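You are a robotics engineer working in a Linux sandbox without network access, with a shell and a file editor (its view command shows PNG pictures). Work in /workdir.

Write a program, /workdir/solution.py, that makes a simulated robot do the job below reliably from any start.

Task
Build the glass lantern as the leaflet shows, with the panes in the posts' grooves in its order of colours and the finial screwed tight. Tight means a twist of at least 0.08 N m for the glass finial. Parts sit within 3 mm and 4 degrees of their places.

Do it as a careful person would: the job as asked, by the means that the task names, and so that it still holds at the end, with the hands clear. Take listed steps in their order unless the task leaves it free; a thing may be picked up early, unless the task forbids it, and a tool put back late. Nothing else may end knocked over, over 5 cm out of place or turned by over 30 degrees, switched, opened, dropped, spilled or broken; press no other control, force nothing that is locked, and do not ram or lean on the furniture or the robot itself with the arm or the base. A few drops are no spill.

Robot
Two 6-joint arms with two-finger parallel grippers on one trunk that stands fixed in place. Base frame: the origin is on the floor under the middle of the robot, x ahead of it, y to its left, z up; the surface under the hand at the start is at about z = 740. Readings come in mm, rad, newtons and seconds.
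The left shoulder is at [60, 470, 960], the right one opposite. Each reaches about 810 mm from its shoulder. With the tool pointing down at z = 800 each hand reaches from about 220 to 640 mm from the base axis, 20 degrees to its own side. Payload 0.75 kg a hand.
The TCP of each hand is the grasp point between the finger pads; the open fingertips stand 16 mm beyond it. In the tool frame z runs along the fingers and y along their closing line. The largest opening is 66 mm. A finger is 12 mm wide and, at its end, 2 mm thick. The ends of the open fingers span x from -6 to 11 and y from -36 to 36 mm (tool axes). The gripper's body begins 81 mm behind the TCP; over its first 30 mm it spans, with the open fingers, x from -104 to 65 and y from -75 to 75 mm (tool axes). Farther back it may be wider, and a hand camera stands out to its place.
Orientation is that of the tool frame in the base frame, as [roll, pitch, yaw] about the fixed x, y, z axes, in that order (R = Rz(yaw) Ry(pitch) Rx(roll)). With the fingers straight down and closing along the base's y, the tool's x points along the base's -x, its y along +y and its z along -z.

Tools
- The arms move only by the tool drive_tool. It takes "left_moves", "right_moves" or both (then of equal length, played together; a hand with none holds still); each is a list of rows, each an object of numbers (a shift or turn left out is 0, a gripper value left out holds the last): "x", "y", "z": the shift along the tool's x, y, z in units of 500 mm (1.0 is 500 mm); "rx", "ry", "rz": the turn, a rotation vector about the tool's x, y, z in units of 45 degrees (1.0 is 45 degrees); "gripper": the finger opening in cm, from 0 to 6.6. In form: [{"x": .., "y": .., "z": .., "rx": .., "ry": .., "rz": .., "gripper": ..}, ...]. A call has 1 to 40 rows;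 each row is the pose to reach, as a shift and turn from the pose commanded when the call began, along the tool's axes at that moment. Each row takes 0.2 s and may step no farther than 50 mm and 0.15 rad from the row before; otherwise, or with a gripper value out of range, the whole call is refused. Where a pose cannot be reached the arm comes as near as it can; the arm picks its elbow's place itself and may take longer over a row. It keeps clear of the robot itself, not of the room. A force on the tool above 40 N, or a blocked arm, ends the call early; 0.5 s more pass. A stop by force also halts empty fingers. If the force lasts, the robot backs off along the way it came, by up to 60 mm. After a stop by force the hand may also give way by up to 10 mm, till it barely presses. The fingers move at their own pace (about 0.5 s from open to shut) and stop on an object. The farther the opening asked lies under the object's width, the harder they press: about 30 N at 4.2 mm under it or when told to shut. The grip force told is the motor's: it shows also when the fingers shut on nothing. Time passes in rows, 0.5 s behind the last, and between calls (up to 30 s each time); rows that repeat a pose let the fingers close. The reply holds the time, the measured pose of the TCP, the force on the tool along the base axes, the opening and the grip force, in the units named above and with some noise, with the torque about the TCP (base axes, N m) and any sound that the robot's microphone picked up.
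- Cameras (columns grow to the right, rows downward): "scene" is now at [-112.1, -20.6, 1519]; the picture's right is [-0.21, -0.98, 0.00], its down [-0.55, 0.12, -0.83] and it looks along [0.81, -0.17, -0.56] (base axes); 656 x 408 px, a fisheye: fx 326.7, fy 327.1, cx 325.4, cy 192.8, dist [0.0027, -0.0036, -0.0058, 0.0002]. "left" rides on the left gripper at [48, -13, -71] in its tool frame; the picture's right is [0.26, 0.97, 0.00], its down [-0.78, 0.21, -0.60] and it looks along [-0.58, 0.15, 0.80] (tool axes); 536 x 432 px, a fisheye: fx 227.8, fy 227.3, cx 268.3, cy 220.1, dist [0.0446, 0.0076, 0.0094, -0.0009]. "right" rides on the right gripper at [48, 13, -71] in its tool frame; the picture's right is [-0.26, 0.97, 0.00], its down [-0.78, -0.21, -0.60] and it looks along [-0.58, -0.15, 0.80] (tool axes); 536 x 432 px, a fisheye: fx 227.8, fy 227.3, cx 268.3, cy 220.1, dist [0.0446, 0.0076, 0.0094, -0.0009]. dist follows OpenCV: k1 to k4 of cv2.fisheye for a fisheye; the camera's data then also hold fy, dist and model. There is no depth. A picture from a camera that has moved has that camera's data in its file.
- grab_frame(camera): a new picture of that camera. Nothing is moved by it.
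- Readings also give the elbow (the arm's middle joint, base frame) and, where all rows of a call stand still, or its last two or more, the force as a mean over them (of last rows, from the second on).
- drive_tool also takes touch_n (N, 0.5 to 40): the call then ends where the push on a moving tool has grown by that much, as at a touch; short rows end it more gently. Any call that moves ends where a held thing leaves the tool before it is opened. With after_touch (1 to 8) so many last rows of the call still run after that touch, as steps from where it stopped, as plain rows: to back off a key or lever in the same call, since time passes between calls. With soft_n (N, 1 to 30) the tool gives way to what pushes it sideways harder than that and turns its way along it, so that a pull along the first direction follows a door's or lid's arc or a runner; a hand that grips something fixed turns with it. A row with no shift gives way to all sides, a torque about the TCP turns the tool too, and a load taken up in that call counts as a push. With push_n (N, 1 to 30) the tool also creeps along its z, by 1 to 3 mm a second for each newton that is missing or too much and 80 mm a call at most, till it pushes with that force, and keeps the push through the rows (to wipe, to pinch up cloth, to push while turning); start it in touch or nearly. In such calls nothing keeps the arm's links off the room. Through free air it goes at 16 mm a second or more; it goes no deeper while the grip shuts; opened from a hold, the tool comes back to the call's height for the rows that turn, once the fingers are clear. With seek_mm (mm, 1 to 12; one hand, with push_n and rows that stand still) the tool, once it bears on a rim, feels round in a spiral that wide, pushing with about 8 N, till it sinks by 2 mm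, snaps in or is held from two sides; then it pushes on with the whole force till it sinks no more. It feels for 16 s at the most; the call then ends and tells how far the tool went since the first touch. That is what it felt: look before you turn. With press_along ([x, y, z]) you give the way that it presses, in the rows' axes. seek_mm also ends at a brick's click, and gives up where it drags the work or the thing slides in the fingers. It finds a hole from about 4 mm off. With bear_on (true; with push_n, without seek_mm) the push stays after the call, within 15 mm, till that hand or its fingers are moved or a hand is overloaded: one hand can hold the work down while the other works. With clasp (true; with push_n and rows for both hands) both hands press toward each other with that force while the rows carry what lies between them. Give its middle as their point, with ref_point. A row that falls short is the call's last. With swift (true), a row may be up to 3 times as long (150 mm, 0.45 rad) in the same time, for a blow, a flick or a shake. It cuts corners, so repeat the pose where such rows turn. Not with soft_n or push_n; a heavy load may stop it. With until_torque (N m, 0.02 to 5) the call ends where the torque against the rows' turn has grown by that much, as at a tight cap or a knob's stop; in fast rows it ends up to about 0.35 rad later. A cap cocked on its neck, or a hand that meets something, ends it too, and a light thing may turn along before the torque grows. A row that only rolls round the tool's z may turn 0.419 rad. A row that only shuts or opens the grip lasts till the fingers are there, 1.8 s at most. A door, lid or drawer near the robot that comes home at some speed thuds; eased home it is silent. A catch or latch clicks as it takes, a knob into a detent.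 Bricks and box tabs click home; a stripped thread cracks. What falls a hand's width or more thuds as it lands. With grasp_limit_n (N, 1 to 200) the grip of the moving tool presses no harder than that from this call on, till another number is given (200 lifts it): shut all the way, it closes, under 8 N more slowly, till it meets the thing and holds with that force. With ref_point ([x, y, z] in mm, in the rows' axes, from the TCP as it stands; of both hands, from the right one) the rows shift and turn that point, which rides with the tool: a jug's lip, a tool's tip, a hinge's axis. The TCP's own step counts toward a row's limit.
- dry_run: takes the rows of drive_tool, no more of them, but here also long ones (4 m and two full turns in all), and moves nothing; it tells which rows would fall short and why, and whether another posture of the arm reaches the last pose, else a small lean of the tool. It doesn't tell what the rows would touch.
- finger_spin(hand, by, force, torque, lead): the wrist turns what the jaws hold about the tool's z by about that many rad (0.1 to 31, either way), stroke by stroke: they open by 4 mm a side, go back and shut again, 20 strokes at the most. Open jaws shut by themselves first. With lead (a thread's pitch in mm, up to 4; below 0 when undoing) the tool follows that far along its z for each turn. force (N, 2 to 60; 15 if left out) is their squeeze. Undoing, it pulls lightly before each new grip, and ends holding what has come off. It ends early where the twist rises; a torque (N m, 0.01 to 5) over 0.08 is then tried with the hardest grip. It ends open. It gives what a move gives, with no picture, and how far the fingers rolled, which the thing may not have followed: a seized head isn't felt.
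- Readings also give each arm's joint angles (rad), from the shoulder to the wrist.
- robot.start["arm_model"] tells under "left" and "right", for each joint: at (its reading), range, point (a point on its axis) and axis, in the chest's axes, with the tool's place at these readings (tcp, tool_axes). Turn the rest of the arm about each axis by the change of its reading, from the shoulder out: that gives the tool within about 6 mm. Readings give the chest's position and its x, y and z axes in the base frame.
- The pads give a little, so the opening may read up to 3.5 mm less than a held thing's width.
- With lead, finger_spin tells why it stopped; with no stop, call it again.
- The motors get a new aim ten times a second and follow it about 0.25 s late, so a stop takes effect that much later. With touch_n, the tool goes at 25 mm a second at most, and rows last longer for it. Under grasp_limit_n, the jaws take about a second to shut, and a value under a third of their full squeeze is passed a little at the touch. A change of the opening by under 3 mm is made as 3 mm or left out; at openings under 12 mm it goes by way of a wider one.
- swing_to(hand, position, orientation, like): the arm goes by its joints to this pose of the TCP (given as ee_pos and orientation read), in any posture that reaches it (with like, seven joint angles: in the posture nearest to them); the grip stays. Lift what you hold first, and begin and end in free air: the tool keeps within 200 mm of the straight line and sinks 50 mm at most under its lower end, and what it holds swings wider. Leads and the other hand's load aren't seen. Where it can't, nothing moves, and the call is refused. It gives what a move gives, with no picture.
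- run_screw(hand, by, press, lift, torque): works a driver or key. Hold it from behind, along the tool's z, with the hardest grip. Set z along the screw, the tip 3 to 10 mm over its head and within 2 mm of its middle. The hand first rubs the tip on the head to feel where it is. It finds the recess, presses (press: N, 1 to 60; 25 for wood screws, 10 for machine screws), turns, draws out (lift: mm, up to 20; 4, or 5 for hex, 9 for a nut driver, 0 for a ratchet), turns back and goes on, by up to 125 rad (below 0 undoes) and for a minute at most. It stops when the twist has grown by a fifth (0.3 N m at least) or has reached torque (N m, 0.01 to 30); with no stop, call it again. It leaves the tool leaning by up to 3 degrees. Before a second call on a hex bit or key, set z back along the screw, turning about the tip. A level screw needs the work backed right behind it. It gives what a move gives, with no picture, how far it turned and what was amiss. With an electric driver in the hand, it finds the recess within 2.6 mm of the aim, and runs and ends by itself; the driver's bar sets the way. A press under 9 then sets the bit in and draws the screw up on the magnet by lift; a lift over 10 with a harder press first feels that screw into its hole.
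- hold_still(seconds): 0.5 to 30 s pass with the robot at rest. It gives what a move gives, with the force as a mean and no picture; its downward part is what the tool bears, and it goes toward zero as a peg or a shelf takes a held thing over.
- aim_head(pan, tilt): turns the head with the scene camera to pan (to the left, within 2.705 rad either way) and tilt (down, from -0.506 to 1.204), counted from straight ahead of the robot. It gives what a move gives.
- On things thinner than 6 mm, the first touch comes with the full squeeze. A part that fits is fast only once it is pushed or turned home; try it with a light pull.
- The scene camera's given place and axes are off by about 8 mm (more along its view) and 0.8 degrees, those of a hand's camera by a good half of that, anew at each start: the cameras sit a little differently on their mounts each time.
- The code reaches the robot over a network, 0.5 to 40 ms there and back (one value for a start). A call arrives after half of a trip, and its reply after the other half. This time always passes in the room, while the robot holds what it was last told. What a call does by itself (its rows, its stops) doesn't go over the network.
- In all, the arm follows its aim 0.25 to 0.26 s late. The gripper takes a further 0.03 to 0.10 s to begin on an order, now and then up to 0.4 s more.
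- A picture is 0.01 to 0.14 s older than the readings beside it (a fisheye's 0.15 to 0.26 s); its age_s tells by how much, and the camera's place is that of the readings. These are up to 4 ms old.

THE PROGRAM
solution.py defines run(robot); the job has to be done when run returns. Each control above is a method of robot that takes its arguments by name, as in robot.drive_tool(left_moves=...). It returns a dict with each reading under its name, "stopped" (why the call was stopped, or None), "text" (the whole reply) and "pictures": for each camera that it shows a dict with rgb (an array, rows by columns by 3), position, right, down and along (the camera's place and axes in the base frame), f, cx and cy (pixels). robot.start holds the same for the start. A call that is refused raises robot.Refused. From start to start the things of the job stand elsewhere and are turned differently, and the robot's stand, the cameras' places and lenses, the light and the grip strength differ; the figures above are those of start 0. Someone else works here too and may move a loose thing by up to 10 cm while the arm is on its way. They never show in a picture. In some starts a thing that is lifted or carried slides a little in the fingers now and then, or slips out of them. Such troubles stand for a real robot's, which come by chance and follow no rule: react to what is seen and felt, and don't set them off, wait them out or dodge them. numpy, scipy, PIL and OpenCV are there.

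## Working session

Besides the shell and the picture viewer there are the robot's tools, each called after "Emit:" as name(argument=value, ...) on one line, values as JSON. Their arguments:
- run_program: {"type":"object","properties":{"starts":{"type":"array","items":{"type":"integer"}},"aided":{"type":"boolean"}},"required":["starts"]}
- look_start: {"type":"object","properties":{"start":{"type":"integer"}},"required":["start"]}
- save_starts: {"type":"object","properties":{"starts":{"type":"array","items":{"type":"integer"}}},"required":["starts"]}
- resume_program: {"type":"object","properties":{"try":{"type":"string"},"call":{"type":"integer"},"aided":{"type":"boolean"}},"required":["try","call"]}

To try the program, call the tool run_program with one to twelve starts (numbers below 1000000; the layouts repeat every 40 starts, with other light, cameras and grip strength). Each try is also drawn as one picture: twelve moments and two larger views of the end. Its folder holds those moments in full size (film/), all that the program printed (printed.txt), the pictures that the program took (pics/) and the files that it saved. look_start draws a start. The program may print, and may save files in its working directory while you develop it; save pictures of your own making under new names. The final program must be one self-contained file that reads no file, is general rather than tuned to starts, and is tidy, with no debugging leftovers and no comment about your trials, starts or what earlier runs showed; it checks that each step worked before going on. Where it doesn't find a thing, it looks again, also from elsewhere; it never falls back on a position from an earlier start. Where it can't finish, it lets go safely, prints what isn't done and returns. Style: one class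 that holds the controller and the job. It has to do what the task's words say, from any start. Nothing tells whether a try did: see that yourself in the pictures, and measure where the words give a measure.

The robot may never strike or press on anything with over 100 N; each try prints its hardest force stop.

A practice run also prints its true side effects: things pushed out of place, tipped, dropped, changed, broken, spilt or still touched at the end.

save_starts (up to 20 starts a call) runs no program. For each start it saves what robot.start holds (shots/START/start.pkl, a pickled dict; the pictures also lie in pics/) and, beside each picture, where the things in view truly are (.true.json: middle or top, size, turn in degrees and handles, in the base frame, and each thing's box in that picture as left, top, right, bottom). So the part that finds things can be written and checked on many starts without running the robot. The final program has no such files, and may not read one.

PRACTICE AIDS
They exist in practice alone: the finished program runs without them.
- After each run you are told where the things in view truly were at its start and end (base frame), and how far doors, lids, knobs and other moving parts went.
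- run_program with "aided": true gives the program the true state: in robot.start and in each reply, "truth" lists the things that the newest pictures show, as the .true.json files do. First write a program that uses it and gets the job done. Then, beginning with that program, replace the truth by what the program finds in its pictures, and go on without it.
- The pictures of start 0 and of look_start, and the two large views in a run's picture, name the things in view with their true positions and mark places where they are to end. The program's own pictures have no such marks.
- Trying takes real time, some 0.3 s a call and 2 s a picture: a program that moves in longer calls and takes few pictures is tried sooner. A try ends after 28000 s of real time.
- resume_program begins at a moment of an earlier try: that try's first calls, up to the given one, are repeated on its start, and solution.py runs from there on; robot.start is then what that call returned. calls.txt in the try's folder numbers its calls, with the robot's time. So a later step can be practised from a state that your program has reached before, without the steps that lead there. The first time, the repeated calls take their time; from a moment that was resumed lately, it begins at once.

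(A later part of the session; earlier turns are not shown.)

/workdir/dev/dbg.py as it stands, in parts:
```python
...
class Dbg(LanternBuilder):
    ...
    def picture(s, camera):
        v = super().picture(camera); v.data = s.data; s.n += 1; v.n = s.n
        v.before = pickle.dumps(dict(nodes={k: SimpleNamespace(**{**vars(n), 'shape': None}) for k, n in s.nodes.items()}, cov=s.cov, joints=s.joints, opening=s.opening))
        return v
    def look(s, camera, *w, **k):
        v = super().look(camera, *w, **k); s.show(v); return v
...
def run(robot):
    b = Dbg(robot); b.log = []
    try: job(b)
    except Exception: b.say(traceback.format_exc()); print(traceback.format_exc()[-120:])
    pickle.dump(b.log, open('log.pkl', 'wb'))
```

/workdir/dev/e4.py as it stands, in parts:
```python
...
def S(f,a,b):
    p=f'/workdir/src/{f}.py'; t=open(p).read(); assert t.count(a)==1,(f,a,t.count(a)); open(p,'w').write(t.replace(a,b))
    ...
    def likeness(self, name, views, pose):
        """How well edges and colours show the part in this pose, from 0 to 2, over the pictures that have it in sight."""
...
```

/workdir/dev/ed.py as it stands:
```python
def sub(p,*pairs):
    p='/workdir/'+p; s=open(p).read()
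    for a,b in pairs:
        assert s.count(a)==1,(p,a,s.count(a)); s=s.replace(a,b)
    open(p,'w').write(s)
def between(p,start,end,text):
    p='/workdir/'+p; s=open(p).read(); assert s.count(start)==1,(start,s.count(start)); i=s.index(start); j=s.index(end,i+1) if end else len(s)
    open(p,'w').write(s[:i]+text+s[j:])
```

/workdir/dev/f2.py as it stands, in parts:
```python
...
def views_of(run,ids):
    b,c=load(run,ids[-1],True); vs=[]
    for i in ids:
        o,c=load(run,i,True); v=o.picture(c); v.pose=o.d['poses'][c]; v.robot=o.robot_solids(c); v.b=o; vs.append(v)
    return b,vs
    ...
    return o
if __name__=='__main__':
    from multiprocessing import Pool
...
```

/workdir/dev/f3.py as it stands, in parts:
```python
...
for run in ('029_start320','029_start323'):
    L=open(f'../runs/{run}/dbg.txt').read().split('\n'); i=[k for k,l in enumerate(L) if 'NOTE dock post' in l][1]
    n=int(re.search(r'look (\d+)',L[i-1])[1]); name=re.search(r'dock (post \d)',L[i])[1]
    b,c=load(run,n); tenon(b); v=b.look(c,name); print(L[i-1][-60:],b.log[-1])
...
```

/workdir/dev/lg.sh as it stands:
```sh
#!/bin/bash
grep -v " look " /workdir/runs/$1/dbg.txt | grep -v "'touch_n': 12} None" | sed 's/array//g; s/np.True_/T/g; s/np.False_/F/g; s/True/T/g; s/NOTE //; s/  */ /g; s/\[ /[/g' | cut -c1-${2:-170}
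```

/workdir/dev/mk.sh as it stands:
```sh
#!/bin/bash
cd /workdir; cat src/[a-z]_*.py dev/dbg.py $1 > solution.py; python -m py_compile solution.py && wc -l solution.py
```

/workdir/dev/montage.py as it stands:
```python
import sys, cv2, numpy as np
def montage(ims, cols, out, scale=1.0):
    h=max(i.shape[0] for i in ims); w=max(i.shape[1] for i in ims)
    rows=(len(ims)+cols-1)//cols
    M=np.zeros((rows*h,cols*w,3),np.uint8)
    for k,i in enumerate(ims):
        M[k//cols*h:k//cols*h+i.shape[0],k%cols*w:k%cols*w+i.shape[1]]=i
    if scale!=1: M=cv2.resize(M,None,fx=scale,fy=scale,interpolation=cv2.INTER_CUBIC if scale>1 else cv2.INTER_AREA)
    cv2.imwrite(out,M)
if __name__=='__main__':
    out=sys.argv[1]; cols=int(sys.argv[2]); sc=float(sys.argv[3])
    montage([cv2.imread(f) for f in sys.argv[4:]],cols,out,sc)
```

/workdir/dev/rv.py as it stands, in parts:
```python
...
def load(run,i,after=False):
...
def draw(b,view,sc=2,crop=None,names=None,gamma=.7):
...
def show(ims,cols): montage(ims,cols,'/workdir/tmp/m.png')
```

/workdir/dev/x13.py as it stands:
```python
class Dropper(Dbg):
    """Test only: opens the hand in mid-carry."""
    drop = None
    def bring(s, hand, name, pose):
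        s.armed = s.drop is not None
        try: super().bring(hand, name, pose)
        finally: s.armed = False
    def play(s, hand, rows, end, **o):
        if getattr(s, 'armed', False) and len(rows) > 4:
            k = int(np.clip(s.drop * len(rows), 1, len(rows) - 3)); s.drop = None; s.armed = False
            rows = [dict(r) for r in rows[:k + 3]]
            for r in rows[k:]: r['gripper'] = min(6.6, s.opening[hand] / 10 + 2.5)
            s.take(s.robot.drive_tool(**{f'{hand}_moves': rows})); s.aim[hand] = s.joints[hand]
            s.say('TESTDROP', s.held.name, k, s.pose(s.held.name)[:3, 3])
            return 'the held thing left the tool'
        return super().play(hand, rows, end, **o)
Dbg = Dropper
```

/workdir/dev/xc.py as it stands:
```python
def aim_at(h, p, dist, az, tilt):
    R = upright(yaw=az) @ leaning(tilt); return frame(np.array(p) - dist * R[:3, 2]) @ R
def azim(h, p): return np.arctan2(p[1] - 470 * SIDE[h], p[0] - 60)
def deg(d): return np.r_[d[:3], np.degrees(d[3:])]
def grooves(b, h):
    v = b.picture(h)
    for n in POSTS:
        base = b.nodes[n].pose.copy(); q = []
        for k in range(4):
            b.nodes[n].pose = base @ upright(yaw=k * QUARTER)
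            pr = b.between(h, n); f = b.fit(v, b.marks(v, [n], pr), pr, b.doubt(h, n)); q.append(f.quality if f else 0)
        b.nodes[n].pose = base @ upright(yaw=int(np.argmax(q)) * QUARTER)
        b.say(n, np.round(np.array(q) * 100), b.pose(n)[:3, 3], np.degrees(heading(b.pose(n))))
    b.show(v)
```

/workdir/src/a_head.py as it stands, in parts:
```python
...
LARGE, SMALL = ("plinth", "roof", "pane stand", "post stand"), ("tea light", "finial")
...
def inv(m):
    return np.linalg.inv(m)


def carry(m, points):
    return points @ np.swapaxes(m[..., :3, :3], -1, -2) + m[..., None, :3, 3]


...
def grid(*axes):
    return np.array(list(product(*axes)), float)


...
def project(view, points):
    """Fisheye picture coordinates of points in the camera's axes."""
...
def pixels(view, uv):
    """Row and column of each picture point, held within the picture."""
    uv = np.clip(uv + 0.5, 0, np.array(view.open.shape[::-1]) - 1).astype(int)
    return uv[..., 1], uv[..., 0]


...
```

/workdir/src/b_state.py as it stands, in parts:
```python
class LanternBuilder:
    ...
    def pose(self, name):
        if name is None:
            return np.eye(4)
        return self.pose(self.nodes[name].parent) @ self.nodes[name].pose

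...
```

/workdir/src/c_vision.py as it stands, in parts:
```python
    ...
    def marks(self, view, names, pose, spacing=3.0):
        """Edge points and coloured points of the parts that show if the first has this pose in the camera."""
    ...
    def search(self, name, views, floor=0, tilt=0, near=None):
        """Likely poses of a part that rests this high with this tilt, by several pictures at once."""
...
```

Emit:
run_program(starts=[1,4,10,13], aided=true)

```text
start 1: the program ran to its end; ended at 163 s after 105 calls; force stops 0; side effects: none; picture: runs/032_start1/film.png
truly, at the start (base frame, mm): lantern plinth middle [452.0, 86.0, 755.0], turned -6.0 degrees; grooved corner post middle [563.0, 426.0, 812.0], turned -98.0 degrees; grooved corner post middle [555.0, 372.0, 812.0], turned -98.0 degrees; grooved corner post middle [547.0, 318.0, 812.0], turned -8.0 degrees; grooved corner post middle [539.0, 263.0, 812.0], turned 172.0 degrees; teal lantern pane middle [411.0, -72.0, 802.0], turned -67.0 degrees; yellow lantern pane middle [337.0, -103.0, 802.0], turned -67.0 degrees; red lantern pane middle [451.0, -176.0, 802.0], turned -67.0 degrees; blue lantern pane middle [380.0, -206.0, 802.0], turned -67.0 degrees; battery tea light middle [303.0, 153.0, 759.0], turned -163.0 degrees; lantern roof middle [388.0, 283.0, 765.0], turned 48.0 degrees; glass finial middle [573.0, 79.0, 754.0], turned -50.0 degrees; pane stand middle [394.0, -139.0, 753.0], turned -67.0 degrees; post stand middle [551.0, 345.0, 751.0], turned -98.0 degrees
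truly, at the end (base frame, mm): lantern plinth middle [452.0, 86.0, 755.0], turned -6.0 degrees; grooved corner post middle [563.0, 426.0, 812.0], turned -98.0 degrees; grooved corner post middle [555.0, 372.0, 812.0], turned -98.0 degrees; grooved corner post middle [547.0, 318.0, 812.0], turned -8.0 degrees; grooved corner post middle [539.0, 263.0, 812.0], turned 172.0 degrees; teal lantern pane middle [411.0, -72.0, 802.0], turned -67.0 degrees; yellow lantern pane middle [337.0, -103.0, 802.0], turned -67.0 degrees; red lantern pane middle [451.0, -176.0, 802.0], turned -67.0 degrees; blue lantern pane middle [380.0, -206.0, 802.0], turned -67.0 degrees; battery tea light middle [303.0, 153.0, 759.0], turned -163.0 degrees; lantern roof middle [388.0, 283.0, 765.0], turned 48.0 degrees; glass finial middle [573.0, 79.0, 754.0], turned -50.0 degrees; post stand middle [551.0, 345.0, 751.0], turned -98.0 degrees; pane stand middle [394.0, -139.0, 753.0], turned -67.0 degrees
solution.py:819: RuntimeWarning: invalid value encountered in divide
  return sum(s * n for s, n in rated) / (sum(n for _, n in rated) + 0.3 * total)
Setback: the roof cannot be found
Setback: the roof cannot be found
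Setback: the roof cannot be found
Setback: the roof cannot be found
Setback: the roof cannot be found
Setback: the roof cannot be found
tion.py", line 1294, in pane
    return next(name for name in PANES if self.nodes[name].colour == colour)
StopIteration

start 4: the program ran to its end; ended at 160 s after 105 calls; force stops 0; side effects: none; picture: runs/032_start4/film.png
truly, at the start (base frame, mm): lantern plinth middle [535.0, 28.0, 755.0], turned 29.0 degrees; grooved corner post middle [577.0, 352.0, 812.0], turned -111.0 degrees; grooved corner post middle [557.0, 300.0, 812.0], turned -111.0 degrees; grooved corner post middle [538.0, 249.0, 812.0], turned -21.0 degrees; grooved corner post middle [519.0, 198.0, 812.0], turned 159.0 degrees; teal lantern pane middle [478.0, -141.0, 802.0], turned -84.0 degrees; yellow lantern pane middle [399.0, -150.0, 802.0], turned -84.0 degrees; red lantern pane middle [487.0, -253.0, 802.0], turned -84.0 degrees; blue lantern pane middle [411.0, -261.0, 802.0], turned -84.0 degrees; battery tea light middle [304.0, -167.0, 759.0], turned 22.0 degrees; lantern roof middle [371.0, 258.0, 765.0], turned 36.0 degrees; glass finial middle [358.0, -37.0, 754.0], turned 97.0 degrees; pane stand middle [443.0, -201.0, 753.0], turned -84.0 degrees; post stand middle [548.0, 275.0, 751.0], turned -111.0 degrees
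truly, at the end (base frame, mm): lantern plinth middle [535.0, 28.0, 755.0], turned 29.0 degrees; grooved corner post middle [577.0, 352.0, 812.0], turned -111.0 degrees; grooved corner post middle [557.0, 300.0, 812.0], turned -111.0 degrees; grooved corner post middle [538.0, 249.0, 812.0], turned -21.0 degrees; grooved corner post middle [519.0, 198.0, 812.0], turned 159.0 degrees; teal lantern pane middle [478.0, -141.0, 802.0], turned -84.0 degrees; yellow lantern pane middle [399.0, -150.0, 802.0], turned -84.0 degrees; red lantern pane middle [487.0, -253.0, 802.0], turned -84.0 degrees; blue lantern pane middle [411.0, -261.0, 802.0], turned -84.0 degrees; battery tea light middle [304.0, -167.0, 759.0], turned 22.0 degrees; lantern roof middle [371.0, 258.0, 765.0], turned 36.0 degrees; glass finial middle [358.0, -37.0, 754.0], turned 97.0 degrees; post stand middle [548.0, 275.0, 751.0], turned -111.0 degrees; pane stand middle [443.0, -201.0, 753.0], turned -84.0 degrees
solution.py:819: RuntimeWarning: invalid value encountered in divide
  return sum(s * n for s, n in rated) / (sum(n for _, n in rated) + 0.3 * total)
Setback: the roof cannot be found
Setback: the roof cannot be found
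Setback: the roof cannot be found
Setback: the roof cannot be found
Setback: the roof cannot be found
Setback: the roof cannot be found
tion.py", line 1294, in pane
    return next(name for name in PANES if self.nodes[name].colour == colour)
StopIteration

start 10: the program ran to its end; ended at 158 s after 105 calls; force stops 0; side effects: none; picture: runs/032_start10/film.png
truly, at the start (base frame, mm): lantern plinth middle [514.0, -34.0, 755.0], turned 125.0 degrees; grooved corner post middle [503.0, 278.0, 812.0], turned -72.0 degrees; grooved corner post middle [520.0, 225.0, 812.0], turned -72.0 degrees; grooved corner post middle [538.0, 173.0, 812.0], turned 18.0 degrees; grooved corner post middle [555.0, 121.0, 812.0], turned -162.0 degrees; teal lantern pane middle [547.0, -214.0, 802.0], turned -94.0 degrees; yellow lantern pane middle [467.0, -208.0, 802.0], turned -94.0 degrees; red lantern pane middle [536.0, -326.0, 802.0], turned -94.0 degrees; blue lantern pane middle [459.0, -320.0, 802.0], turned -94.0 degrees; battery tea light middle [313.0, -59.0, 759.0], turned 116.0 degrees; lantern roof middle [345.0, 83.0, 765.0], turned -95.0 degrees; glass finial middle [334.0, -171.0, 754.0], turned 60.0 degrees; post stand middle [529.0, 199.0, 751.0], turned -72.0 degrees; pane stand middle [501.0, -267.0, 753.0], turned -94.0 degrees
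truly, at the end (base frame, mm): lantern plinth middle [514.0, -34.0, 755.0], turned 125.0 degrees; grooved corner post middle [503.0, 278.0, 812.0], turned -72.0 degrees; grooved corner post middle [520.0, 225.0, 812.0], turned -72.0 degrees; grooved corner post middle [538.0, 173.0, 812.0], turned 18.0 degrees; grooved corner post middle [555.0, 121.0, 812.0], turned -162.0 degrees; teal lantern pane middle [547.0, -214.0, 802.0], turned -94.0 degrees; yellow lantern pane middle [467.0, -208.0, 802.0], turned -94.0 degrees; red lantern pane middle [536.0, -326.0, 802.0], turned -94.0 degrees; blue lantern pane middle [459.0, -320.0, 802.0], turned -94.0 degrees; battery tea light middle [313.0, -59.0, 759.0], turned 116.0 degrees; lantern roof middle [345.0, 83.0, 765.0], turned -95.0 degrees; glass finial middle [334.0, -171.0, 754.0], turned 60.0 degrees; post stand middle [529.0, 199.0, 751.0], turned -72.0 degrees; pane stand middle [501.0, -267.0, 753.0], turned -94.0 degrees
solution.py:819: RuntimeWarning: invalid value encountered in divide
  return sum(s * n for s, n in rated) / (sum(n for _, n in rated) + 0.3 * total)
Setback: the roof cannot be found
Setback: the roof cannot be found
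Setback: the roof cannot be found
Setback: the roof cannot be found
Setback: the roof cannot be found
Setback: the roof cannot be found
tion.py", line 1294, in pane
    return next(name for name in PANES if self.nodes[name].colour == colour)
StopIteration

start 13: the program ran to its end; ended at 160 s after 105 calls; force stops 0; side effects: none; picture: runs/032_start13/film.png
truly, at the start (base frame, mm): lantern plinth middle [372.0, 15.0, 755.0], turned 58.0 degrees; grooved corner post middle [526.0, 270.0, 812.0], turned -70.0 degrees; grooved corner post middle [545.0, 218.0, 812.0], turned -70.0 degrees; grooved corner post middle [565.0, 167.0, 812.0], turned 20.0 degrees; grooved corner post middle [584.0, 115.0, 812.0], turned -160.0 degrees; teal lantern pane middle [582.0, -164.0, 802.0], turned -95.0 degrees; yellow lantern pane middle [503.0, -157.0, 802.0], turned -95.0 degrees; red lantern pane middle [569.0, -275.0, 802.0], turned -95.0 degrees; blue lantern pane middle [493.0, -268.0, 802.0], turned -95.0 degrees; battery tea light middle [401.0, -248.0, 759.0], turned -136.0 degrees; lantern roof middle [379.0, 294.0, 765.0], turned 44.0 degrees; glass finial middle [326.0, -267.0, 754.0], turned 73.0 degrees; pane stand middle [536.0, -216.0, 753.0], turned -95.0 degrees; post stand middle [555.0, 192.0, 751.0], turned -70.0 degrees
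truly, at the end (base frame, mm): lantern plinth middle [372.0, 15.0, 755.0], turned 58.0 degrees; grooved corner post middle [526.0, 270.0, 812.0], turned -70.0 degrees; grooved corner post middle [545.0, 218.0, 812.0], turned -70.0 degrees; grooved corner post middle [565.0, 167.0, 812.0], turned 20.0 degrees; grooved corner post middle [584.0, 115.0, 812.0], turned -160.0 degrees; teal lantern pane middle [582.0, -164.0, 802.0], turned -95.0 degrees; yellow lantern pane middle [503.0, -157.0, 802.0], turned -95.0 degrees; red lantern pane middle [569.0, -275.0, 802.0], turned -95.0 degrees; blue lantern pane middle [493.0, -268.0, 802.0], turned -95.0 degrees; battery tea light middle [401.0, -248.0, 759.0], turned -136.0 degrees; lantern roof middle [379.0, 294.0, 765.0], turned 44.0 degrees; glass finial middle [326.0, -267.0, 754.0], turned 73.0 degrees; post stand middle [555.0, 192.0, 751.0], turned -70.0 degrees
solution.py:819: RuntimeWarning: invalid value encountered in divide
  return sum(s * n for s, n in rated) / (sum(n for _, n in rated) + 0.3 * total)
Setback: the roof cannot be found
Setback: the roof cannot be found
Setback: the roof cannot be found
Setback: the roof cannot be found
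Setback: the roof cannot be found
Setback: the roof cannot be found
tion.py", line 1294, in pane
    return next(name for name in PANES if self.nodes[name].colour == colour)
StopIteration
```

```bash
cd /workdir/dev; python - <<'EOF'
from e4 import *
S(A,'grid((-51, -25, 25, 51), (-51, -25, 25, 51), (9,))','grid((-51, -25, 25, 51), (-51, -25, 25, 51), (11,))')
EOF
cat > f7.py <<'EOF'
from f2 import *
def one(run):
    t=open(f'../runs/{run}/dbg.txt').read(); n=int(re.findall(r'look (\d+)',t[:t.index('DUMP')])[-1])
    b,vs=views_of(run,list(range(2,n+1))); o=run[9:]
    import PIL.Image
    f=sorted(glob.glob(f'../runs/{run}/pics/*scene.png')); 
    old={m[1]:m[2] for m in re.finditer(r'search ([a-z ]+?) (\(.*)',t[:t.index('DUMP')])}
    for name in LARGE+SMALL:
        fs=b.search(name,vs); ls=[b.likeness(name,vs,p) for p in fs]; i=np.argmax(ls)
        was=max(map(float,re.findall(r'\) ([\d.]+)',old[name])))
        o+=f' | {was:.2f}>{ls[i]:.2f}@{np.linalg.norm((fs[i]-b.pose(name))[:2,3]):.0f}'+(f' 2nd {sorted(ls)[-2]:.2f}' if name in SMALL else '')
    return o
if __name__=='__main__':
    from multiprocessing import Pool
    with Pool(2) as P:
        for o in P.imap(one,[f.split('/')[-1] for f in sorted(glob.glob('../runs/029*'))]): print(o,flush=True)
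EOF
timeout 500 python f7.py
```

```text
320 | 1.66>1.72@1 | 1.62>1.69@1 | 1.64>1.54@2 | 1.45>1.72@1 | 1.58>1.57@347 2nd 0.95 | 1.82>1.68@303 2nd 0.98
321 | 1.74>1.41@0 | 1.58>1.46@1 | 1.57>1.57@0 | 1.36>1.56@1 | 1.46>1.46@343 2nd 0.89 | 1.44>1.54@586 2nd 1.01
323 | 1.72>1.61@2 | 1.66>1.68@2 | 1.64>1.57@2 | 1.60>1.71@0 | 1.62>1.64@458 2nd 0.94 | 1.76>1.62@506 2nd 0.90
324 | 1.71>1.68@2 | 1.59>1.66@2 | 1.60>1.64@0 | 1.36>1.64@1 | 1.58>1.62@344 2nd 0.88 | 1.80>1.66@358 2nd 0.98
325 | 1.61>1.70@2 | 1.63>1.65@5 | 1.62>1.65@3 | 1.33>1.57@1 | 1.58>1.55@449 2nd 0.97 | 1.70>1.51@645 2nd 1.14
327 | 1.75>1.74@3 | 1.68>1.67@4 | 1.61>1.57@1 | 1.43>1.62@1 | 1.61>1.62@484 2nd 0.96 | 1.78>1.55@354 2nd 0.85
328 | 1.70>1.71@6 | 1.52>1.62@5 | 1.62>1.32@3 | 1.52>1.70@0 | 1.64>1.55@398 2nd 0.95 | 1.75>1.60@594 2nd 1.07
332 | 1.72>1.47@1 | 1.66>1.66@7 | 1.52>1.54@3 | 1.40>1.48@2 | 1.54>1.51@316 2nd 0.82 | 1.75>1.45@580 2nd 0.88
333 | 1.74>1.73@1 | 1.58>1.62@1 | 1.60>1.56@1 | 1.53>1.71@2 | 1.49>1.56@471 2nd 0.88 | 1.72>1.60@420 2nd 1.11
335 | 1.70>1.60@1 | 1.60>1.63@1 | 1.57>1.58@1 | 1.31>1.54@1 | 1.62>1.65@524 2nd 0.89 | 1.74>1.47@491 2nd 1.00
345 | 1.76>1.70@1 | 1.57>1.68@2 | 1.52>1.52@1 | 1.32>1.59@1 | 1.58>1.62@339 2nd 0.94 | 1.79>1.62@587 2nd 0.82
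359 | 1.75>1.65@1 | 1.54>1.69@1 | 1.61>1.54@2 | 1.50>1.64@1 | 1.42>1.67@447 2nd 0.96 | 1.73>1.53@681 2nd 1.00
```

```bash
cd /workdir/dev; cat > f8.py <<'EOF'
from rv import *
import re
rows=[]
for run in ('029_start320','029_start323','029_start325','029_start332','029_start333'):
    L=open(f'../runs/{run}/dbg.txt').read().split('\n'); ids=[(int(m[1]),m[2]) for l in L if (m:=re.search(r'look (\d+) .*finial (\d+ q\S+ c\S+)',l))]
    for n,was in ids[:6:2]+ids[8::9]:
        b,c=load(run,n,True); v=b.picture(c); v.pose=b.d['poses'][c]; P=inv(v.pose)@b.pose('finial'); m=b.marks(v,['finial'],P)
        at=pixels(v,project(v,carry(P,m.paint['amber']))); rgb=v.rgb[at]
        b2,c=load(run,n); b2.look(c,'finial')
        print(run[9:],n,was,'>',b2.log[-1][7:],len(rgb),rgb.mean(0).round() if len(rgb) else '',v.colours['amber'][at].mean().round(2) if len(rgb) else '')
EOF
timeout 500 python f8.py 2>&1 | head -40
```

```text
320 7 78 q0.76 c0.85 > 78 q0.76 c0.85 s0 0  
320 9 143 q0.73 c0.93 > 143 q0.72 c0.84 s5 0  
320 11 117 q0.89 c0.89 > 117 q0.89 c0.89 s0 0  
320 134 147 q0.80 c0.93 > 147 q0.80 c0.90 s2 0  
320 143 160 q0.82 c0.78 > 160 q0.83 c0.78 s1 0  
320 152 151 q0.85 c0.74 > 152 q0.85 c0.74 s0 0  
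323 13 87 q0.74 c0.91 > 87 q0.74 c0.91 s0 0  
323 15 128 q0.64 c0.82 > 128 q0.65 c0.72 s0 2 [69. 50. 12.] 0.23
323 17 94 q0.81 c0.70 > 94 q0.81 c0.66 s3 2 [100.  73.  18.] 0.45
323 127 110 q0.84 c0.93 > 110 q0.84 c0.93 s8 0  
323 136 122 q0.72 c0.88 > 123 q0.72 c0.88 s1 0  
323 145 153 q0.85 c0.86 > 152 q0.86 c0.86 s3 0  
325 121 95 q0.80 c0.84 > 95 q0.80 c0.77 s1 1 [54. 77. 65.] 0.05
325 123 128 q0.63 c0.82 > 128 q0.63 c0.63 s0 3 [55. 40.  8.] 0.1
325 125 96 q0.76 c0.55 > 96 q0.76 c0.51 s3 4 [78. 64. 23.] 0.3
325 141 120 q0.86 c0.93 > 120 q0.86 c0.50 s2 0  
325 150 177 q0.83 c0.83 > 178 q0.82 c0.83 s1 0  
325 159 154 q0.85 c0.85 > 153 q0.83 c0.85 s1 0  
332 13 91 q0.74 c0.90 > 91 q0.74 c0.90 s3 0  
332 15 139 q0.69 c0.92 > 139 q0.69 c0.87 s1 1 [75. 59. 22.] 0.41
332 17 139 q0.68 c0.92 > 139 q0.67 c0.73 s2 3 [62. 67. 45.] 0.09
332 138 81 q0.75 c0.86 > 81 q0.75 c0.86 s2 0  
332 147 128 q0.82 c0.82 > 123 q0.80 c0.82 s0 0  
332 156 162 q0.83 c0.79 > 163 q0.82 c0.26 s3 0  
333 125 78 q0.82 c0.88 > 78 q0.82 c0.20 s0 0  
333 127 140 q0.81 c0.81 > 140 q0.81 c0.29 s5 0  
333 129 114 q0.88 c0.65 > 114 q0.88 c0.65 s1 0  
333 133 110 q0.76 c0.77 > 112 q0.76 c0.77 s0 0  
333 142 147 q0.81 c0.94 > 147 q0.81 c0.94 s0 0  
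```

```bash
cd /workdir/dev; python - <<'EOF'
from e4 import *
S(A,'"amber": ((-0.35, 0.22, 0.70), (0.35, 0.15, 0.40)),','"flame": ((-0.35, 0.22, 0.70), (0.35, 0.15, 0.40)),\n    "brass": ((-0.70, 0.22, 0.85), (0.70, 0.12, 0.35)),')
S(A,'"amber": grid(','"flame": grid(')
S(A,'"amber": circle','"brass": circle')
EOF
sed -i "s/amber/brass/g; s/b2,c=load(run,n); b2.look(c,'finial')/b2,c=load(run,n); b2.look(c,'finial'); b3,c=load(run,n); del b3.shapes['finial'].paint['brass']; b3.look(c,'finial'); was+=' '+b3.log[-1][-9:]/" f8.py; timeout 500 python f8.py 2>&1 | sed -n '8,9p;13,16p;20,21p;24,26p'; timeout 300 python f2.py fin
```

```text
323 15 128 q0.64 c0.82  c0.82 s0 > 128 q0.65 c0.83 s0 2 [69. 50. 12.] 0.91
323 17 94 q0.81 c0.70  c0.70 s3 > 94 q0.81 c0.74 s3 2 [100.  73.  18.] 0.94
325 121 95 q0.80 c0.84  c0.84 s1 > 95 q0.80 c0.76 s1 1 [54. 77. 65.] 0.02
325 123 128 q0.63 c0.82  c0.82 s0 > 128 q0.63 c0.77 s0 3 [55. 40.  8.] 0.71
325 125 96 q0.76 c0.55  c0.55 s3 > 96 q0.76 c0.64 s3 4 [78. 64. 23.] 0.7
325 141 120 q0.86 c0.93  c0.50 s2 > 120 q0.86 c0.50 s2 0  
332 15 139 q0.69 c0.92  c0.92 s2 > 139 q0.69 c0.93 s2 1 [75. 59. 22.] 0.97
332 17 139 q0.68 c0.92  c0.92 s1 > 139 q0.67 c0.77 s1 3 [62. 67. 45.] 0.29
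332 156 162 q0.83 c0.79  c0.26 s3 > 163 q0.82 c0.26 s3 0  
333 125 78 q0.82 c0.88  c0.20 s0 > 78 q0.82 c0.20 s0 0  
333 127 140 q0.81 c0.81  c0.29 s5 > 140 q0.81 c0.29 s5 0  
 0 finial true [308.0, 135.0, 754.0] yaw165 t180
     (0, 3.1):1.71@3 ():1.17@6 (0, 1.1):1.12@3/112 2s
 1 finial true [474.0, 338.0, 754.0] yaw36 t0
     ():1.66@4 (0, 1.1):1.49@5/165 (0, 3.1):1.18@6 2s
10 finial true [371.0, -326.0, 754.0] yaw65 t0
     ():1.72@9 (0, 1.1):1.46@11/-167 (0, 3.1):1.19@12 2s
12 finial true [497.0, -339.0, 754.0] yaw-128 t0
     ():1.70@6 (0, 1.1):1.54@8/178 (0, 3.1):1.20@6 2s
13 finial true [348.0, -121.0, 754.0] yaw79 t0
     ():1.68@5 (0, 1.1):1.37@14/-113 (0, 3.1):1.17@7 2s
 7 finial true [327.0, -182.0, 753.0] yaw120 t66
     (0, 1.1):1.57@9/0 ():1.38@11 (0, 3.1):0.90@9 2s
```

```bash
cd /workdir; dev/mk.sh "dev/xc.py dev/x13.py dev/x15.py"
```

```text
1977 solution.py
```

Emit:
run_program(starts=[1,4], aided=true)

```text
start 1: the program ran to its end; ended at 345 s after 206 calls; force stops 0; side effects: none; picture: runs/033_start1/film.png
truly, at the start (base frame, mm): lantern plinth middle [452.0, 86.0, 755.0], turned -6.0 degrees; grooved corner post middle [563.0, 426.0, 812.0], turned -98.0 degrees; grooved corner post middle [555.0, 372.0, 812.0], turned -98.0 degrees; grooved corner post middle [547.0, 318.0, 812.0], turned -8.0 degrees; grooved corner post middle [539.0, 263.0, 812.0], turned 172.0 degrees; teal lantern pane middle [411.0, -72.0, 802.0], turned -67.0 degrees; yellow lantern pane middle [337.0, -103.0, 802.0], turned -67.0 degrees; red lantern pane middle [451.0, -176.0, 802.0], turned -67.0 degrees; blue lantern pane middle [380.0, -206.0, 802.0], turned -67.0 degrees; battery tea light middle [303.0, 153.0, 759.0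], turned -163.0 degrees; lantern roof middle [388.0, 283.0, 765.0], turned 48.0 degrees; glass finial middle [573.0, 79.0, 754.0], turned -50.0 degrees; pane stand middle [394.0, -139.0, 753.0], turned -67.0 degrees; post stand middle [551.0, 345.0, 751.0], turned -98.0 degrees
truly, at the end (base frame, mm): lantern plinth middle [320.0, 35.0, 755.0], turned 20.0 degrees; grooved corner post middle [419.0, 174.0, 749.0], turned -28.0 degrees; grooved corner post middle [554.0, 372.0, 812.0], turned -98.0 degrees; grooved corner post middle [547.0, 318.0, 812.0], turned -8.0 degrees; grooved corner post middle [539.0, 263.0, 812.0], turned 172.0 degrees; teal lantern pane middle [411.0, -72.0, 802.0], turned -67.0 degrees; yellow lantern pane middle [337.0, -103.0, 802.0], turned -67.0 degrees; red lantern pane middle [451.0, -176.0, 802.0], turned -67.0 degrees; blue lantern pane middle [380.0, -206.0, 802.0], turned -67.0 degrees; battery tea light middle [320.0, 34.0, 783.0], turned 159.0 degrees; lantern roof middle [388.0, 283.0, 765.0], turned 48.0 degrees; glass finial middle [488.0, 125.0, 754.0], turned -175.0 degrees; post stand middle [551.0, 345.0, 751.0], turned -98.0 degrees
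Setback: the finial is not seen where it should be
Setback: the finial is not seen where it should be
Setback: the held thing left the tool
Setback: the held thing left the tool
Setback: the next part is out of reach
Setback: the next part is out of reach
Setback: the next part is out of reach
Setback: the next part is out of reach
Setback: the next part is out of reach

start 4: the program ran to its end; ended at 717 s after 402 calls; force stops 0; side effects: none; picture: runs/033_start4/film.png
truly, at the start (base frame, mm): lantern plinth middle [535.0, 28.0, 755.0], turned 29.0 degrees; grooved corner post middle [577.0, 352.0, 812.0], turned -111.0 degrees; grooved corner post middle [557.0, 300.0, 812.0], turned -111.0 degrees; grooved corner post middle [538.0, 249.0, 812.0], turned -21.0 degrees; grooved corner post middle [519.0, 198.0, 812.0], turned 159.0 degrees; teal lantern pane middle [478.0, -141.0, 802.0], turned -84.0 degrees; yellow lantern pane middle [399.0, -150.0, 802.0], turned -84.0 degrees; red lantern pane middle [487.0, -253.0, 802.0], turned -84.0 degrees; blue lantern pane middle [411.0, -261.0, 802.0], turned -84.0 degrees; battery tea light middle [304.0, -167.0, 759.0], turned 22.0 degrees; lantern roof middle [371.0, 258.0, 765.0], turned 36.0 degrees; glass finial middle [358.0, -37.0, 754.0], turned 97.0 degrees; pane stand middle [443.0, -201.0, 753.0], turned -84.0 degrees; post stand middle [548.0, 275.0, 751.0], turned -111.0 degrees
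truly, at the end (base frame, mm): lantern plinth middle [314.0, -12.0, 755.0], turned -80.0 degrees; grooved corner post middle [364.0, -46.0, 814.0], turned 99.0 degrees; grooved corner post middle [349.0, 38.0, 814.0], turned -170.0 degrees; grooved corner post middle [280.0, -62.0, 814.0], turned 10.0 degrees; grooved corner post middle [261.0, 25.0, 815.0], turned -80.0 degrees; teal lantern pane middle [478.0, -141.0, 802.0], turned -84.0 degrees; yellow lantern pane middle [399.0, -150.0, 802.0], turned -84.0 degrees; red lantern pane middle [487.0, -253.0, 802.0], turned -84.0 degrees; blue lantern pane middle [264.0, 8.0, 820.0], turned -135.0 degrees; battery tea light middle [315.0, -12.0, 783.0], turned 27.0 degrees; lantern roof middle [371.0, 258.0, 765.0], turned 36.0 degrees; glass finial middle [303.0, -305.0, 754.0], turned 67.0 degrees; pane stand middle [443.0, -201.0, 753.0], turned -84.0 degrees
Setback: the finial is not seen where it should be
Setback: the finial is not seen where it should be
Setback: the finial is not seen where it should be
Setback: the held thing left the tool
Setback: the held thing left the tool
Setback: the held thing left the tool
Setback: the next part is out of reach
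Setback: the next part is out of reach
Setback: the next part is out of reach
Setback: the next part is out of reach
Setback: the next part is out of reach
```

```bash
cd /workdir; dev/lg.sh 033_start1 230 | sed -n '/TRUTH/,$p' | grep -v "DUMP\|width" | sed -E 's/(search [a-z 0-9]*).*/\1/' | head -50; grep "search post" runs/033_start1/dbg.txt | tail -1 | grep -o '([0-9,-]*) [0-9.]*' | sort -k2 -r | head -3
```

```text
[79 143s] TRUTH finial [([282.0, 398.0, 754.0], -60.0, 90)]
[79 143s] PLAN finial set_down left 0.36 0.3 [480. 175. 740.] F
[83 153s] SETBACK the finial is not seen where it should be F [0.6 -1.6 1.3]
[88 163s] jump finial [-2.9 1.9 0. 0. 0. 0. ] 0.74 0.97 F
[89 163s] search finial 
[93 170s] jump finial [0.6 -3. -0. -0. 0. 0. ] 0.59 0.81 F [-0.1 1. -1.4]
[93 170s] search finial 
[93 170s] PLAN finial set_down left 0.41 0.53 [480. 125. 740.] F [-0.1 1. -1.4]
[95 175s] jump finial [3.3 1.4 -4.5 7.7 9.3 -1.5] 0.77 0.87 F [-2. -1.3 0.3]
[99 179s] pick finial [-0.1 -1.4 0.4 0.3 -0. 0.8] F [-1.1 1. 3.6]
[102 183s] jump finial [-10.3 -0.3 4.3 0.2 15.9 0.9] 0.7 0.94 F [2.8 -0.3 -2.4]
[110 196s] TRUTH finial [([488.0, 125.0, 754.0], -175.0, 0)]
[110 196s] PLAN tea light insert left 0.55 0.15 [0. 0. 24.] F [2.5 -1.3 -2.6]
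[116 204s] pick tea light [0.2 -0.4 -0.4 0. 0.3 -0.2] F [1. 0.1 1.3]
[120 210s] TESTDROP tea light 4 [312.7 38.2 792.2]
[120 210s] SETBACK the held thing left the tool F [-0.3 -0.5 0.8]
[121 212s] DROP tea light [312.6 39. 790.4] F [-0.4 0.8 -0.2]
[127 220s] jump tea light [20.2 -0.8 -0.1 0.2 0. 0. ] 0.51 0.97 F
[127 220s] search tea light 
[131 229s] search tea light 
[131 229s] PLAN tea light set_down left 0.55 0.15 [455. 400. 740.] F [0.6 0.9 0.6]
[139 239s] pick tea light [0.9 -1.1 0.9 0.2 0.2 -0.3] F [0.5 -2. -1.7]
[149 255s] PLAN tea light insert left 0.55 0.15 [0. 0. 24.] F [-0.2 0.4 -0.7]
[155 262s] pick tea light [0.8 -0.5 0.8 0.1 0. 0. ] F [1. 0.7 0.5]
[164 273s] jump tea light [0.4 -0. -4.1 -0. -0.6 0. ] 0.43 1.15 F [0.6 0.3 1.2]
[164 273s] dock tea light [2.1 0.2 -3.1 0.1 -0.8 0. ] F [0.6 0.3 1.2]
[165 280s] swept [2.7 1.7 2.2 -3.7 3.7 -0.2] F [0.1 1.7 8.9]
[166 280s] seen [0.7 0.4 2.2 -3.9 3.5 -0.1] F [0.1 1.7 8.9]
[167 282s] home [1.1 1.3 0.6 -0.1 -0.2 -0.3] F [-1.3 2. 10. ]
[170 286s] seated tea light [1. 0.7 0.5 -0.1 -0.1 -0.5] F [-0.2 -0.1 -0.9]
[170 286s] PLAN post 0 insert left 0.55 0.15 [43. 43. 10.] F [-0.2 -0.1 -0.9]
[172 292s] grooves post 0 [36. 25.5 16.3 15.6] 0 F [0.2 -0.8 1.2]
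[176 296s] pick post 0 [-0.3 -0.2 0.8 -0.1 -0.2 -0.3] F [0.6 -0.2 0.8]
[180 304s] TESTDROP post 0 14 [345.3 84.3 887.2]
[180 304s] SETBACK the held thing left the tool F [-0.4 -0.5 0.5]
[181 306s] DROP post 0 [345.1 84.1 883.7] F [1. -0.5 0.2]
[187 313s] search post 0 
[191 325s] search post 0 
[191 325s] SETBACK the next part is out of reach F [0.9 -1.6 -0.5]
[197 342s] SETBACK the next part is out of reach F
[200 342s] SETBACK the next part is out of reach F
[203 342s] SETBACK the next part is out of reach F
[206 342s] SETBACK the next part is out of reach F
(380,119,749) 1.64
(380,119,749) 1.62
(380,119,749) 1.55
```

```bash
cd /workdir; dev/lg.sh 033_start4 200 | sed -n '/TRUTH/,$p' | grep -v "DUMP\|width\|swept\|seen \[\|home\|dock\|pick" | sed -E 's/(search [a-z 0-9]*).*/\1/; s/ F \[.*//' | head -70
```

```text
[66 134s] TRUTH finial [([482.0, -400.0, 754.0], 0.0, 90)]
[66 134s] PLAN finial set_down right 0.55 0.0 [430. -400. 740.] F
[77 147s] SETBACK the finial is not seen where it should be
[83 154s] PLAN finial set_down right 0.55 0.0 [430. -400. 740.] F
[85 158s] SETBACK the finial is not seen where it should be
[91 168s] REPLY drive_tool {'touch_n': 8} None | right joints allow a turn about the tool's z of: [2.793, -3.142]
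[99 180s] search finial 
[103 189s] jump finial [-2.3 0.2 -0.1 0. 0.2 -0. ] 0.67 0.81
[103 189s] search finial 
[103 189s] PLAN finial set_down right 0.47 0.75 [305. -300. 740.]
[107 199s] jump finial [2.4 -3. -0.8 -10.5 0.4 2.7] 0.79 0.86
[111 202s] jump finial [0.5 -1. 0.6 -2.8 -2.9 2.4] 0.75 0.81
[116 210s] SETBACK the finial is not seen where it should be
[121 226s] jump finial [-3.3 0.8 -0. 1.3 12. 1.4] 0.62 0.74
[122 226s] REPLY drive_tool {'touch_n': 8} stopped in row 12 (right hand): the force on the tool changed by as much as was asked; the commanded pose now lies on the row's line, as far along as the too
[128 241s] jump finial [0.1 -4.6 -3.8 0.3 0.4 -0.1] 0.66 1.02 F
[130 241s] search finial 
[134 250s] search finial 
[134 250s] PLAN finial set_down right 0.47 0.75 [305. -300. 740.]
[153 278s] TRUTH finial [([303.0, -305.0, 754.0], 67.0, 0)]
[153 278s] PLAN tea light insert right 0.55 0.15 [0. 0. 24.]
[165 299s] TESTDROP tea light 7 [314. -11.3 793.1]
[165 299s] SETBACK the held thing left the tool
[166 300s] DROP tea light [313.4 -11.7 791.2]
[172 309s] search tea light 
[176 318s] search tea light 
[176 318s] PLAN tea light insert left 0.55 0.15 [0. 0. 24.]
[178 324s] jump pane stand [-0.7 2.6 -0.3 -0. 0. -0.5] 0.78 0.86
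[198 353s] seated tea light [1.1 0.2 0.6 0.2 -0.5 0.1]
[198 353s] PLAN post 0 insert left 0.51 0.45 [43. 43. 10.]
[200 358s] grooves post 0 [26.3 25.2 11.4 9.7] 0
[210 369s] TESTDROP post 0 3 [451.4 58.7 818.4]
[210 369s] SETBACK the held thing left the tool
[211 371s] DROP post 0 [452. 58.6 818.5]
[217 379s] search post 0 
[221 391s] search post 0 
[221 391s] PLAN post 0 set_down left 0.23 1.8 [447.8 344.1 749. ]
[244 433s] search post 0 
[248 444s] search post 0 
[248 444s] PLAN post 0 insert left 0.5 0.9 [-43. -43. 10.]
[259 470s] jump post 0 [-0.8 2.4 -3.2 0.1 0.4 0.5] 0.85 0.91
[263 474s] jump post 0 [1.4 -2.2 2.8 -0.7 -0.7 0.3] 0.87 0.94
[265 482s] jump post 0 [-1.1 -4.9 -1.3 -3. 0.6 0.5] 0.89 1.0
[269 491s] seated post 0 [-0. -1.3 1.7 -0.3 -0.2 -0.7]
[275 501s] grooves post 0 [14.1 15. 42.7 39.6] 2
[275 501s] PLAN post 2 insert left 0.55 0.15 [-43. 43. 10.]
[277 505s] grooves post 2 [33.3 28.6 7.9 9.1] 0
[292 529s] jump post 2 [-4.1 2. 0.8 1.2 1.8 0.2] 0.91 1.01
[296 538s] seated post 2 [-0.1 -0.2 0.9 0.1 -0.5 0.2]
[296 538s] PLAN post 1 insert left 0.54 0.3 [43. -43. 10.]
[298 540s] grooves post 1 [29.4 37. 9. 13.1] 0
[309 556s] jump post 1 [0.2 -0.7 -1.7 -0.4 -0.1 0.5] 0.97 1.02
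[318 576s] seated post 1 [0.5 0. -0.5 -0.3 -0.3 0. ]
[318 576s] PLAN post 3 insert left 0.51 0.45 [43. 43. 10.]
[320 582s] grooves post 3 [39.6 29.6 12. 12.7] 0
[340 619s] seated post 3 [1.4 0.4 0.4 -0.1 0.3 -0.3]
[340 619s] PLAN post 0 insert left 0.55 0.15 [-43. -43. 10.]
[342 624s] grooves post 0 [57.5 56.9 19.5 21.8] 0
[358 651s] jump post 0 [1.3 -2. -0.2 -1.2 -0.5 0.8] 1.01 1.05
[362 659s] seated post 0 [-0.2 -0.3 1. 0.8 0.2 -0.4]
[366 668s] TRUTH corner post [([364.0, -46.0, 814.0], 99.0, 0), ([349.0, 38.0, 814.0], -170.0, 0), ([280.0, -62.0, 814.0], 10.0, 0), ([264.0, 23.0, 814.0], -80.0, 0)]
[366 668s] BELIEF [(([264.5, 23.8]), np.float64(-79.0)), (([280.4, -60.7]), np.float64(11.0)), (([349. , 39.7]), np.float64(-169.0)), (([364.9, -44.8]), np.float64(101.0))]
[366 668s] PLAN pane 3 glaze right 0.49 0.45 [-43. 0. 24.] F
[376 684s] TESTDROP pane 3 17 [305.2 26.3 922.5]
[376 684s] SETBACK the held thing left the tool
[377 686s] DROP pane 3 [305.4 26.4 921.5]
[383 694s] search pane 3 
[387 704s] search pane 3 
[387 704s] SETBACK the next part is out of reach
[393 714s] SETBACK the next part is out of reach F
```

```bash
cd /workdir; awk -F'[][ ]' '$2>=103 && $2<=153' runs/033_start4/dbg.txt | grep -o "look [0-9]* [a-z]*\|finial [0-9]* q.*" | paste -sd' ' | sed 's/look/\nlook/g' | grep finial | cut -c1-80 | head -30; cat dev/sh.py | head -20
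```

```text
look 39 right finial 48 q0.59 c0.81 s2 
look 40 right finial 64 q0.50 c0.95 s1 
look 41 right finial 78 q0.62 c0.95 s0 
look 42 right finial 102 q0.54 c0.92 s4 
look 43 right finial 107 q0.56 c0.91 s0 
look 44 right finial 81 q0.47 c0.84 s1 
look 45 right finial 78 q0.41 c0.55 s1 NO 
look 46 right finial 78 q0.55 c0.80 s2 
look 47 scene finial 22 q0.79 c0.79 s0 
look 49 right finial 27 q0.89 c0.77 s2 
look 50 right finial 34 q0.76 c0.89 s1 
look 51 right finial 42 q0.82 c0.96 s0 
look 52 right finial 64 q0.86 c0.94 s1 
look 53 right finial 79 q0.79 c0.94 s0 
look 54 right finial 102 q0.74 c0.94 s1 
look 55 right finial 103 q0.73 c0.95 s0 
look 56 right finial 81 q0.81 c0.84 s0 
look 57 right finial 79 q0.79 c0.83 s0 
look 58 right finial 108 q0.73 c0.74 s6 
# sh.py run cols scale [crop x0,y0,x1,y1] ids... : overlays
import sys,pickle,cv2,numpy as np
from montage import montage
run,cols,sc=sys.argv[1],int(sys.argv[2]),float(sys.argv[3]); ims=[]; crop=None; raw=False
for a in sys.argv[4:]:
    if a=='raw': raw=not raw; continue
    if ',' in a: crop=[int(x) for x in a.split(',')]; continue
    d=pickle.load(open(f'/workdir/runs/{run}/v{int(a):03d}.pkl','rb'))
    im=cv2.resize((255*(d['data']['rgb'][:,:,::-1]/255.)**.7).astype(np.uint8),None,fx=sc,fy=sc,interpolation=cv2.INTER_CUBIC)
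    if not raw:
        for u in (d['pts']+.5)*sc-.5: cv2.circle(im,(int(u[0]*16),int(u[1]*16)),10,(255,0,255),-1,cv2.LINE_AA,4)
    if crop: im=np.ascontiguousarray(im[int(crop[1]*sc):int(crop[3]*sc),int(crop[0]*sc):int(crop[2]*sc)])
    cv2.putText(im,a,(4,16),0,.6,(0,255,255),2); ims.append(im)
montage(ims,cols,'/workdir/tmp/m.png')
```

```bash
cd /workdir/dev; cat > f9.py <<'EOF'
from rv import *
run,name,z,r=sys.argv[1],sys.argv[2],float(sys.argv[3]),int(sys.argv[4]); ims=[]
for i in map(int,sys.argv[5:]):
    b,c=load(run,i,True); v=b.picture(c); v.pose=b.d['poses'][c]
    ims.append(draw(b,v,150/r,(name,z,r),[name]))
show(ims,4)
EOF
python f9.py 033_start4 finial 14 45 41 43 44 45 53 55 56 57
```

```text
(no output)
```

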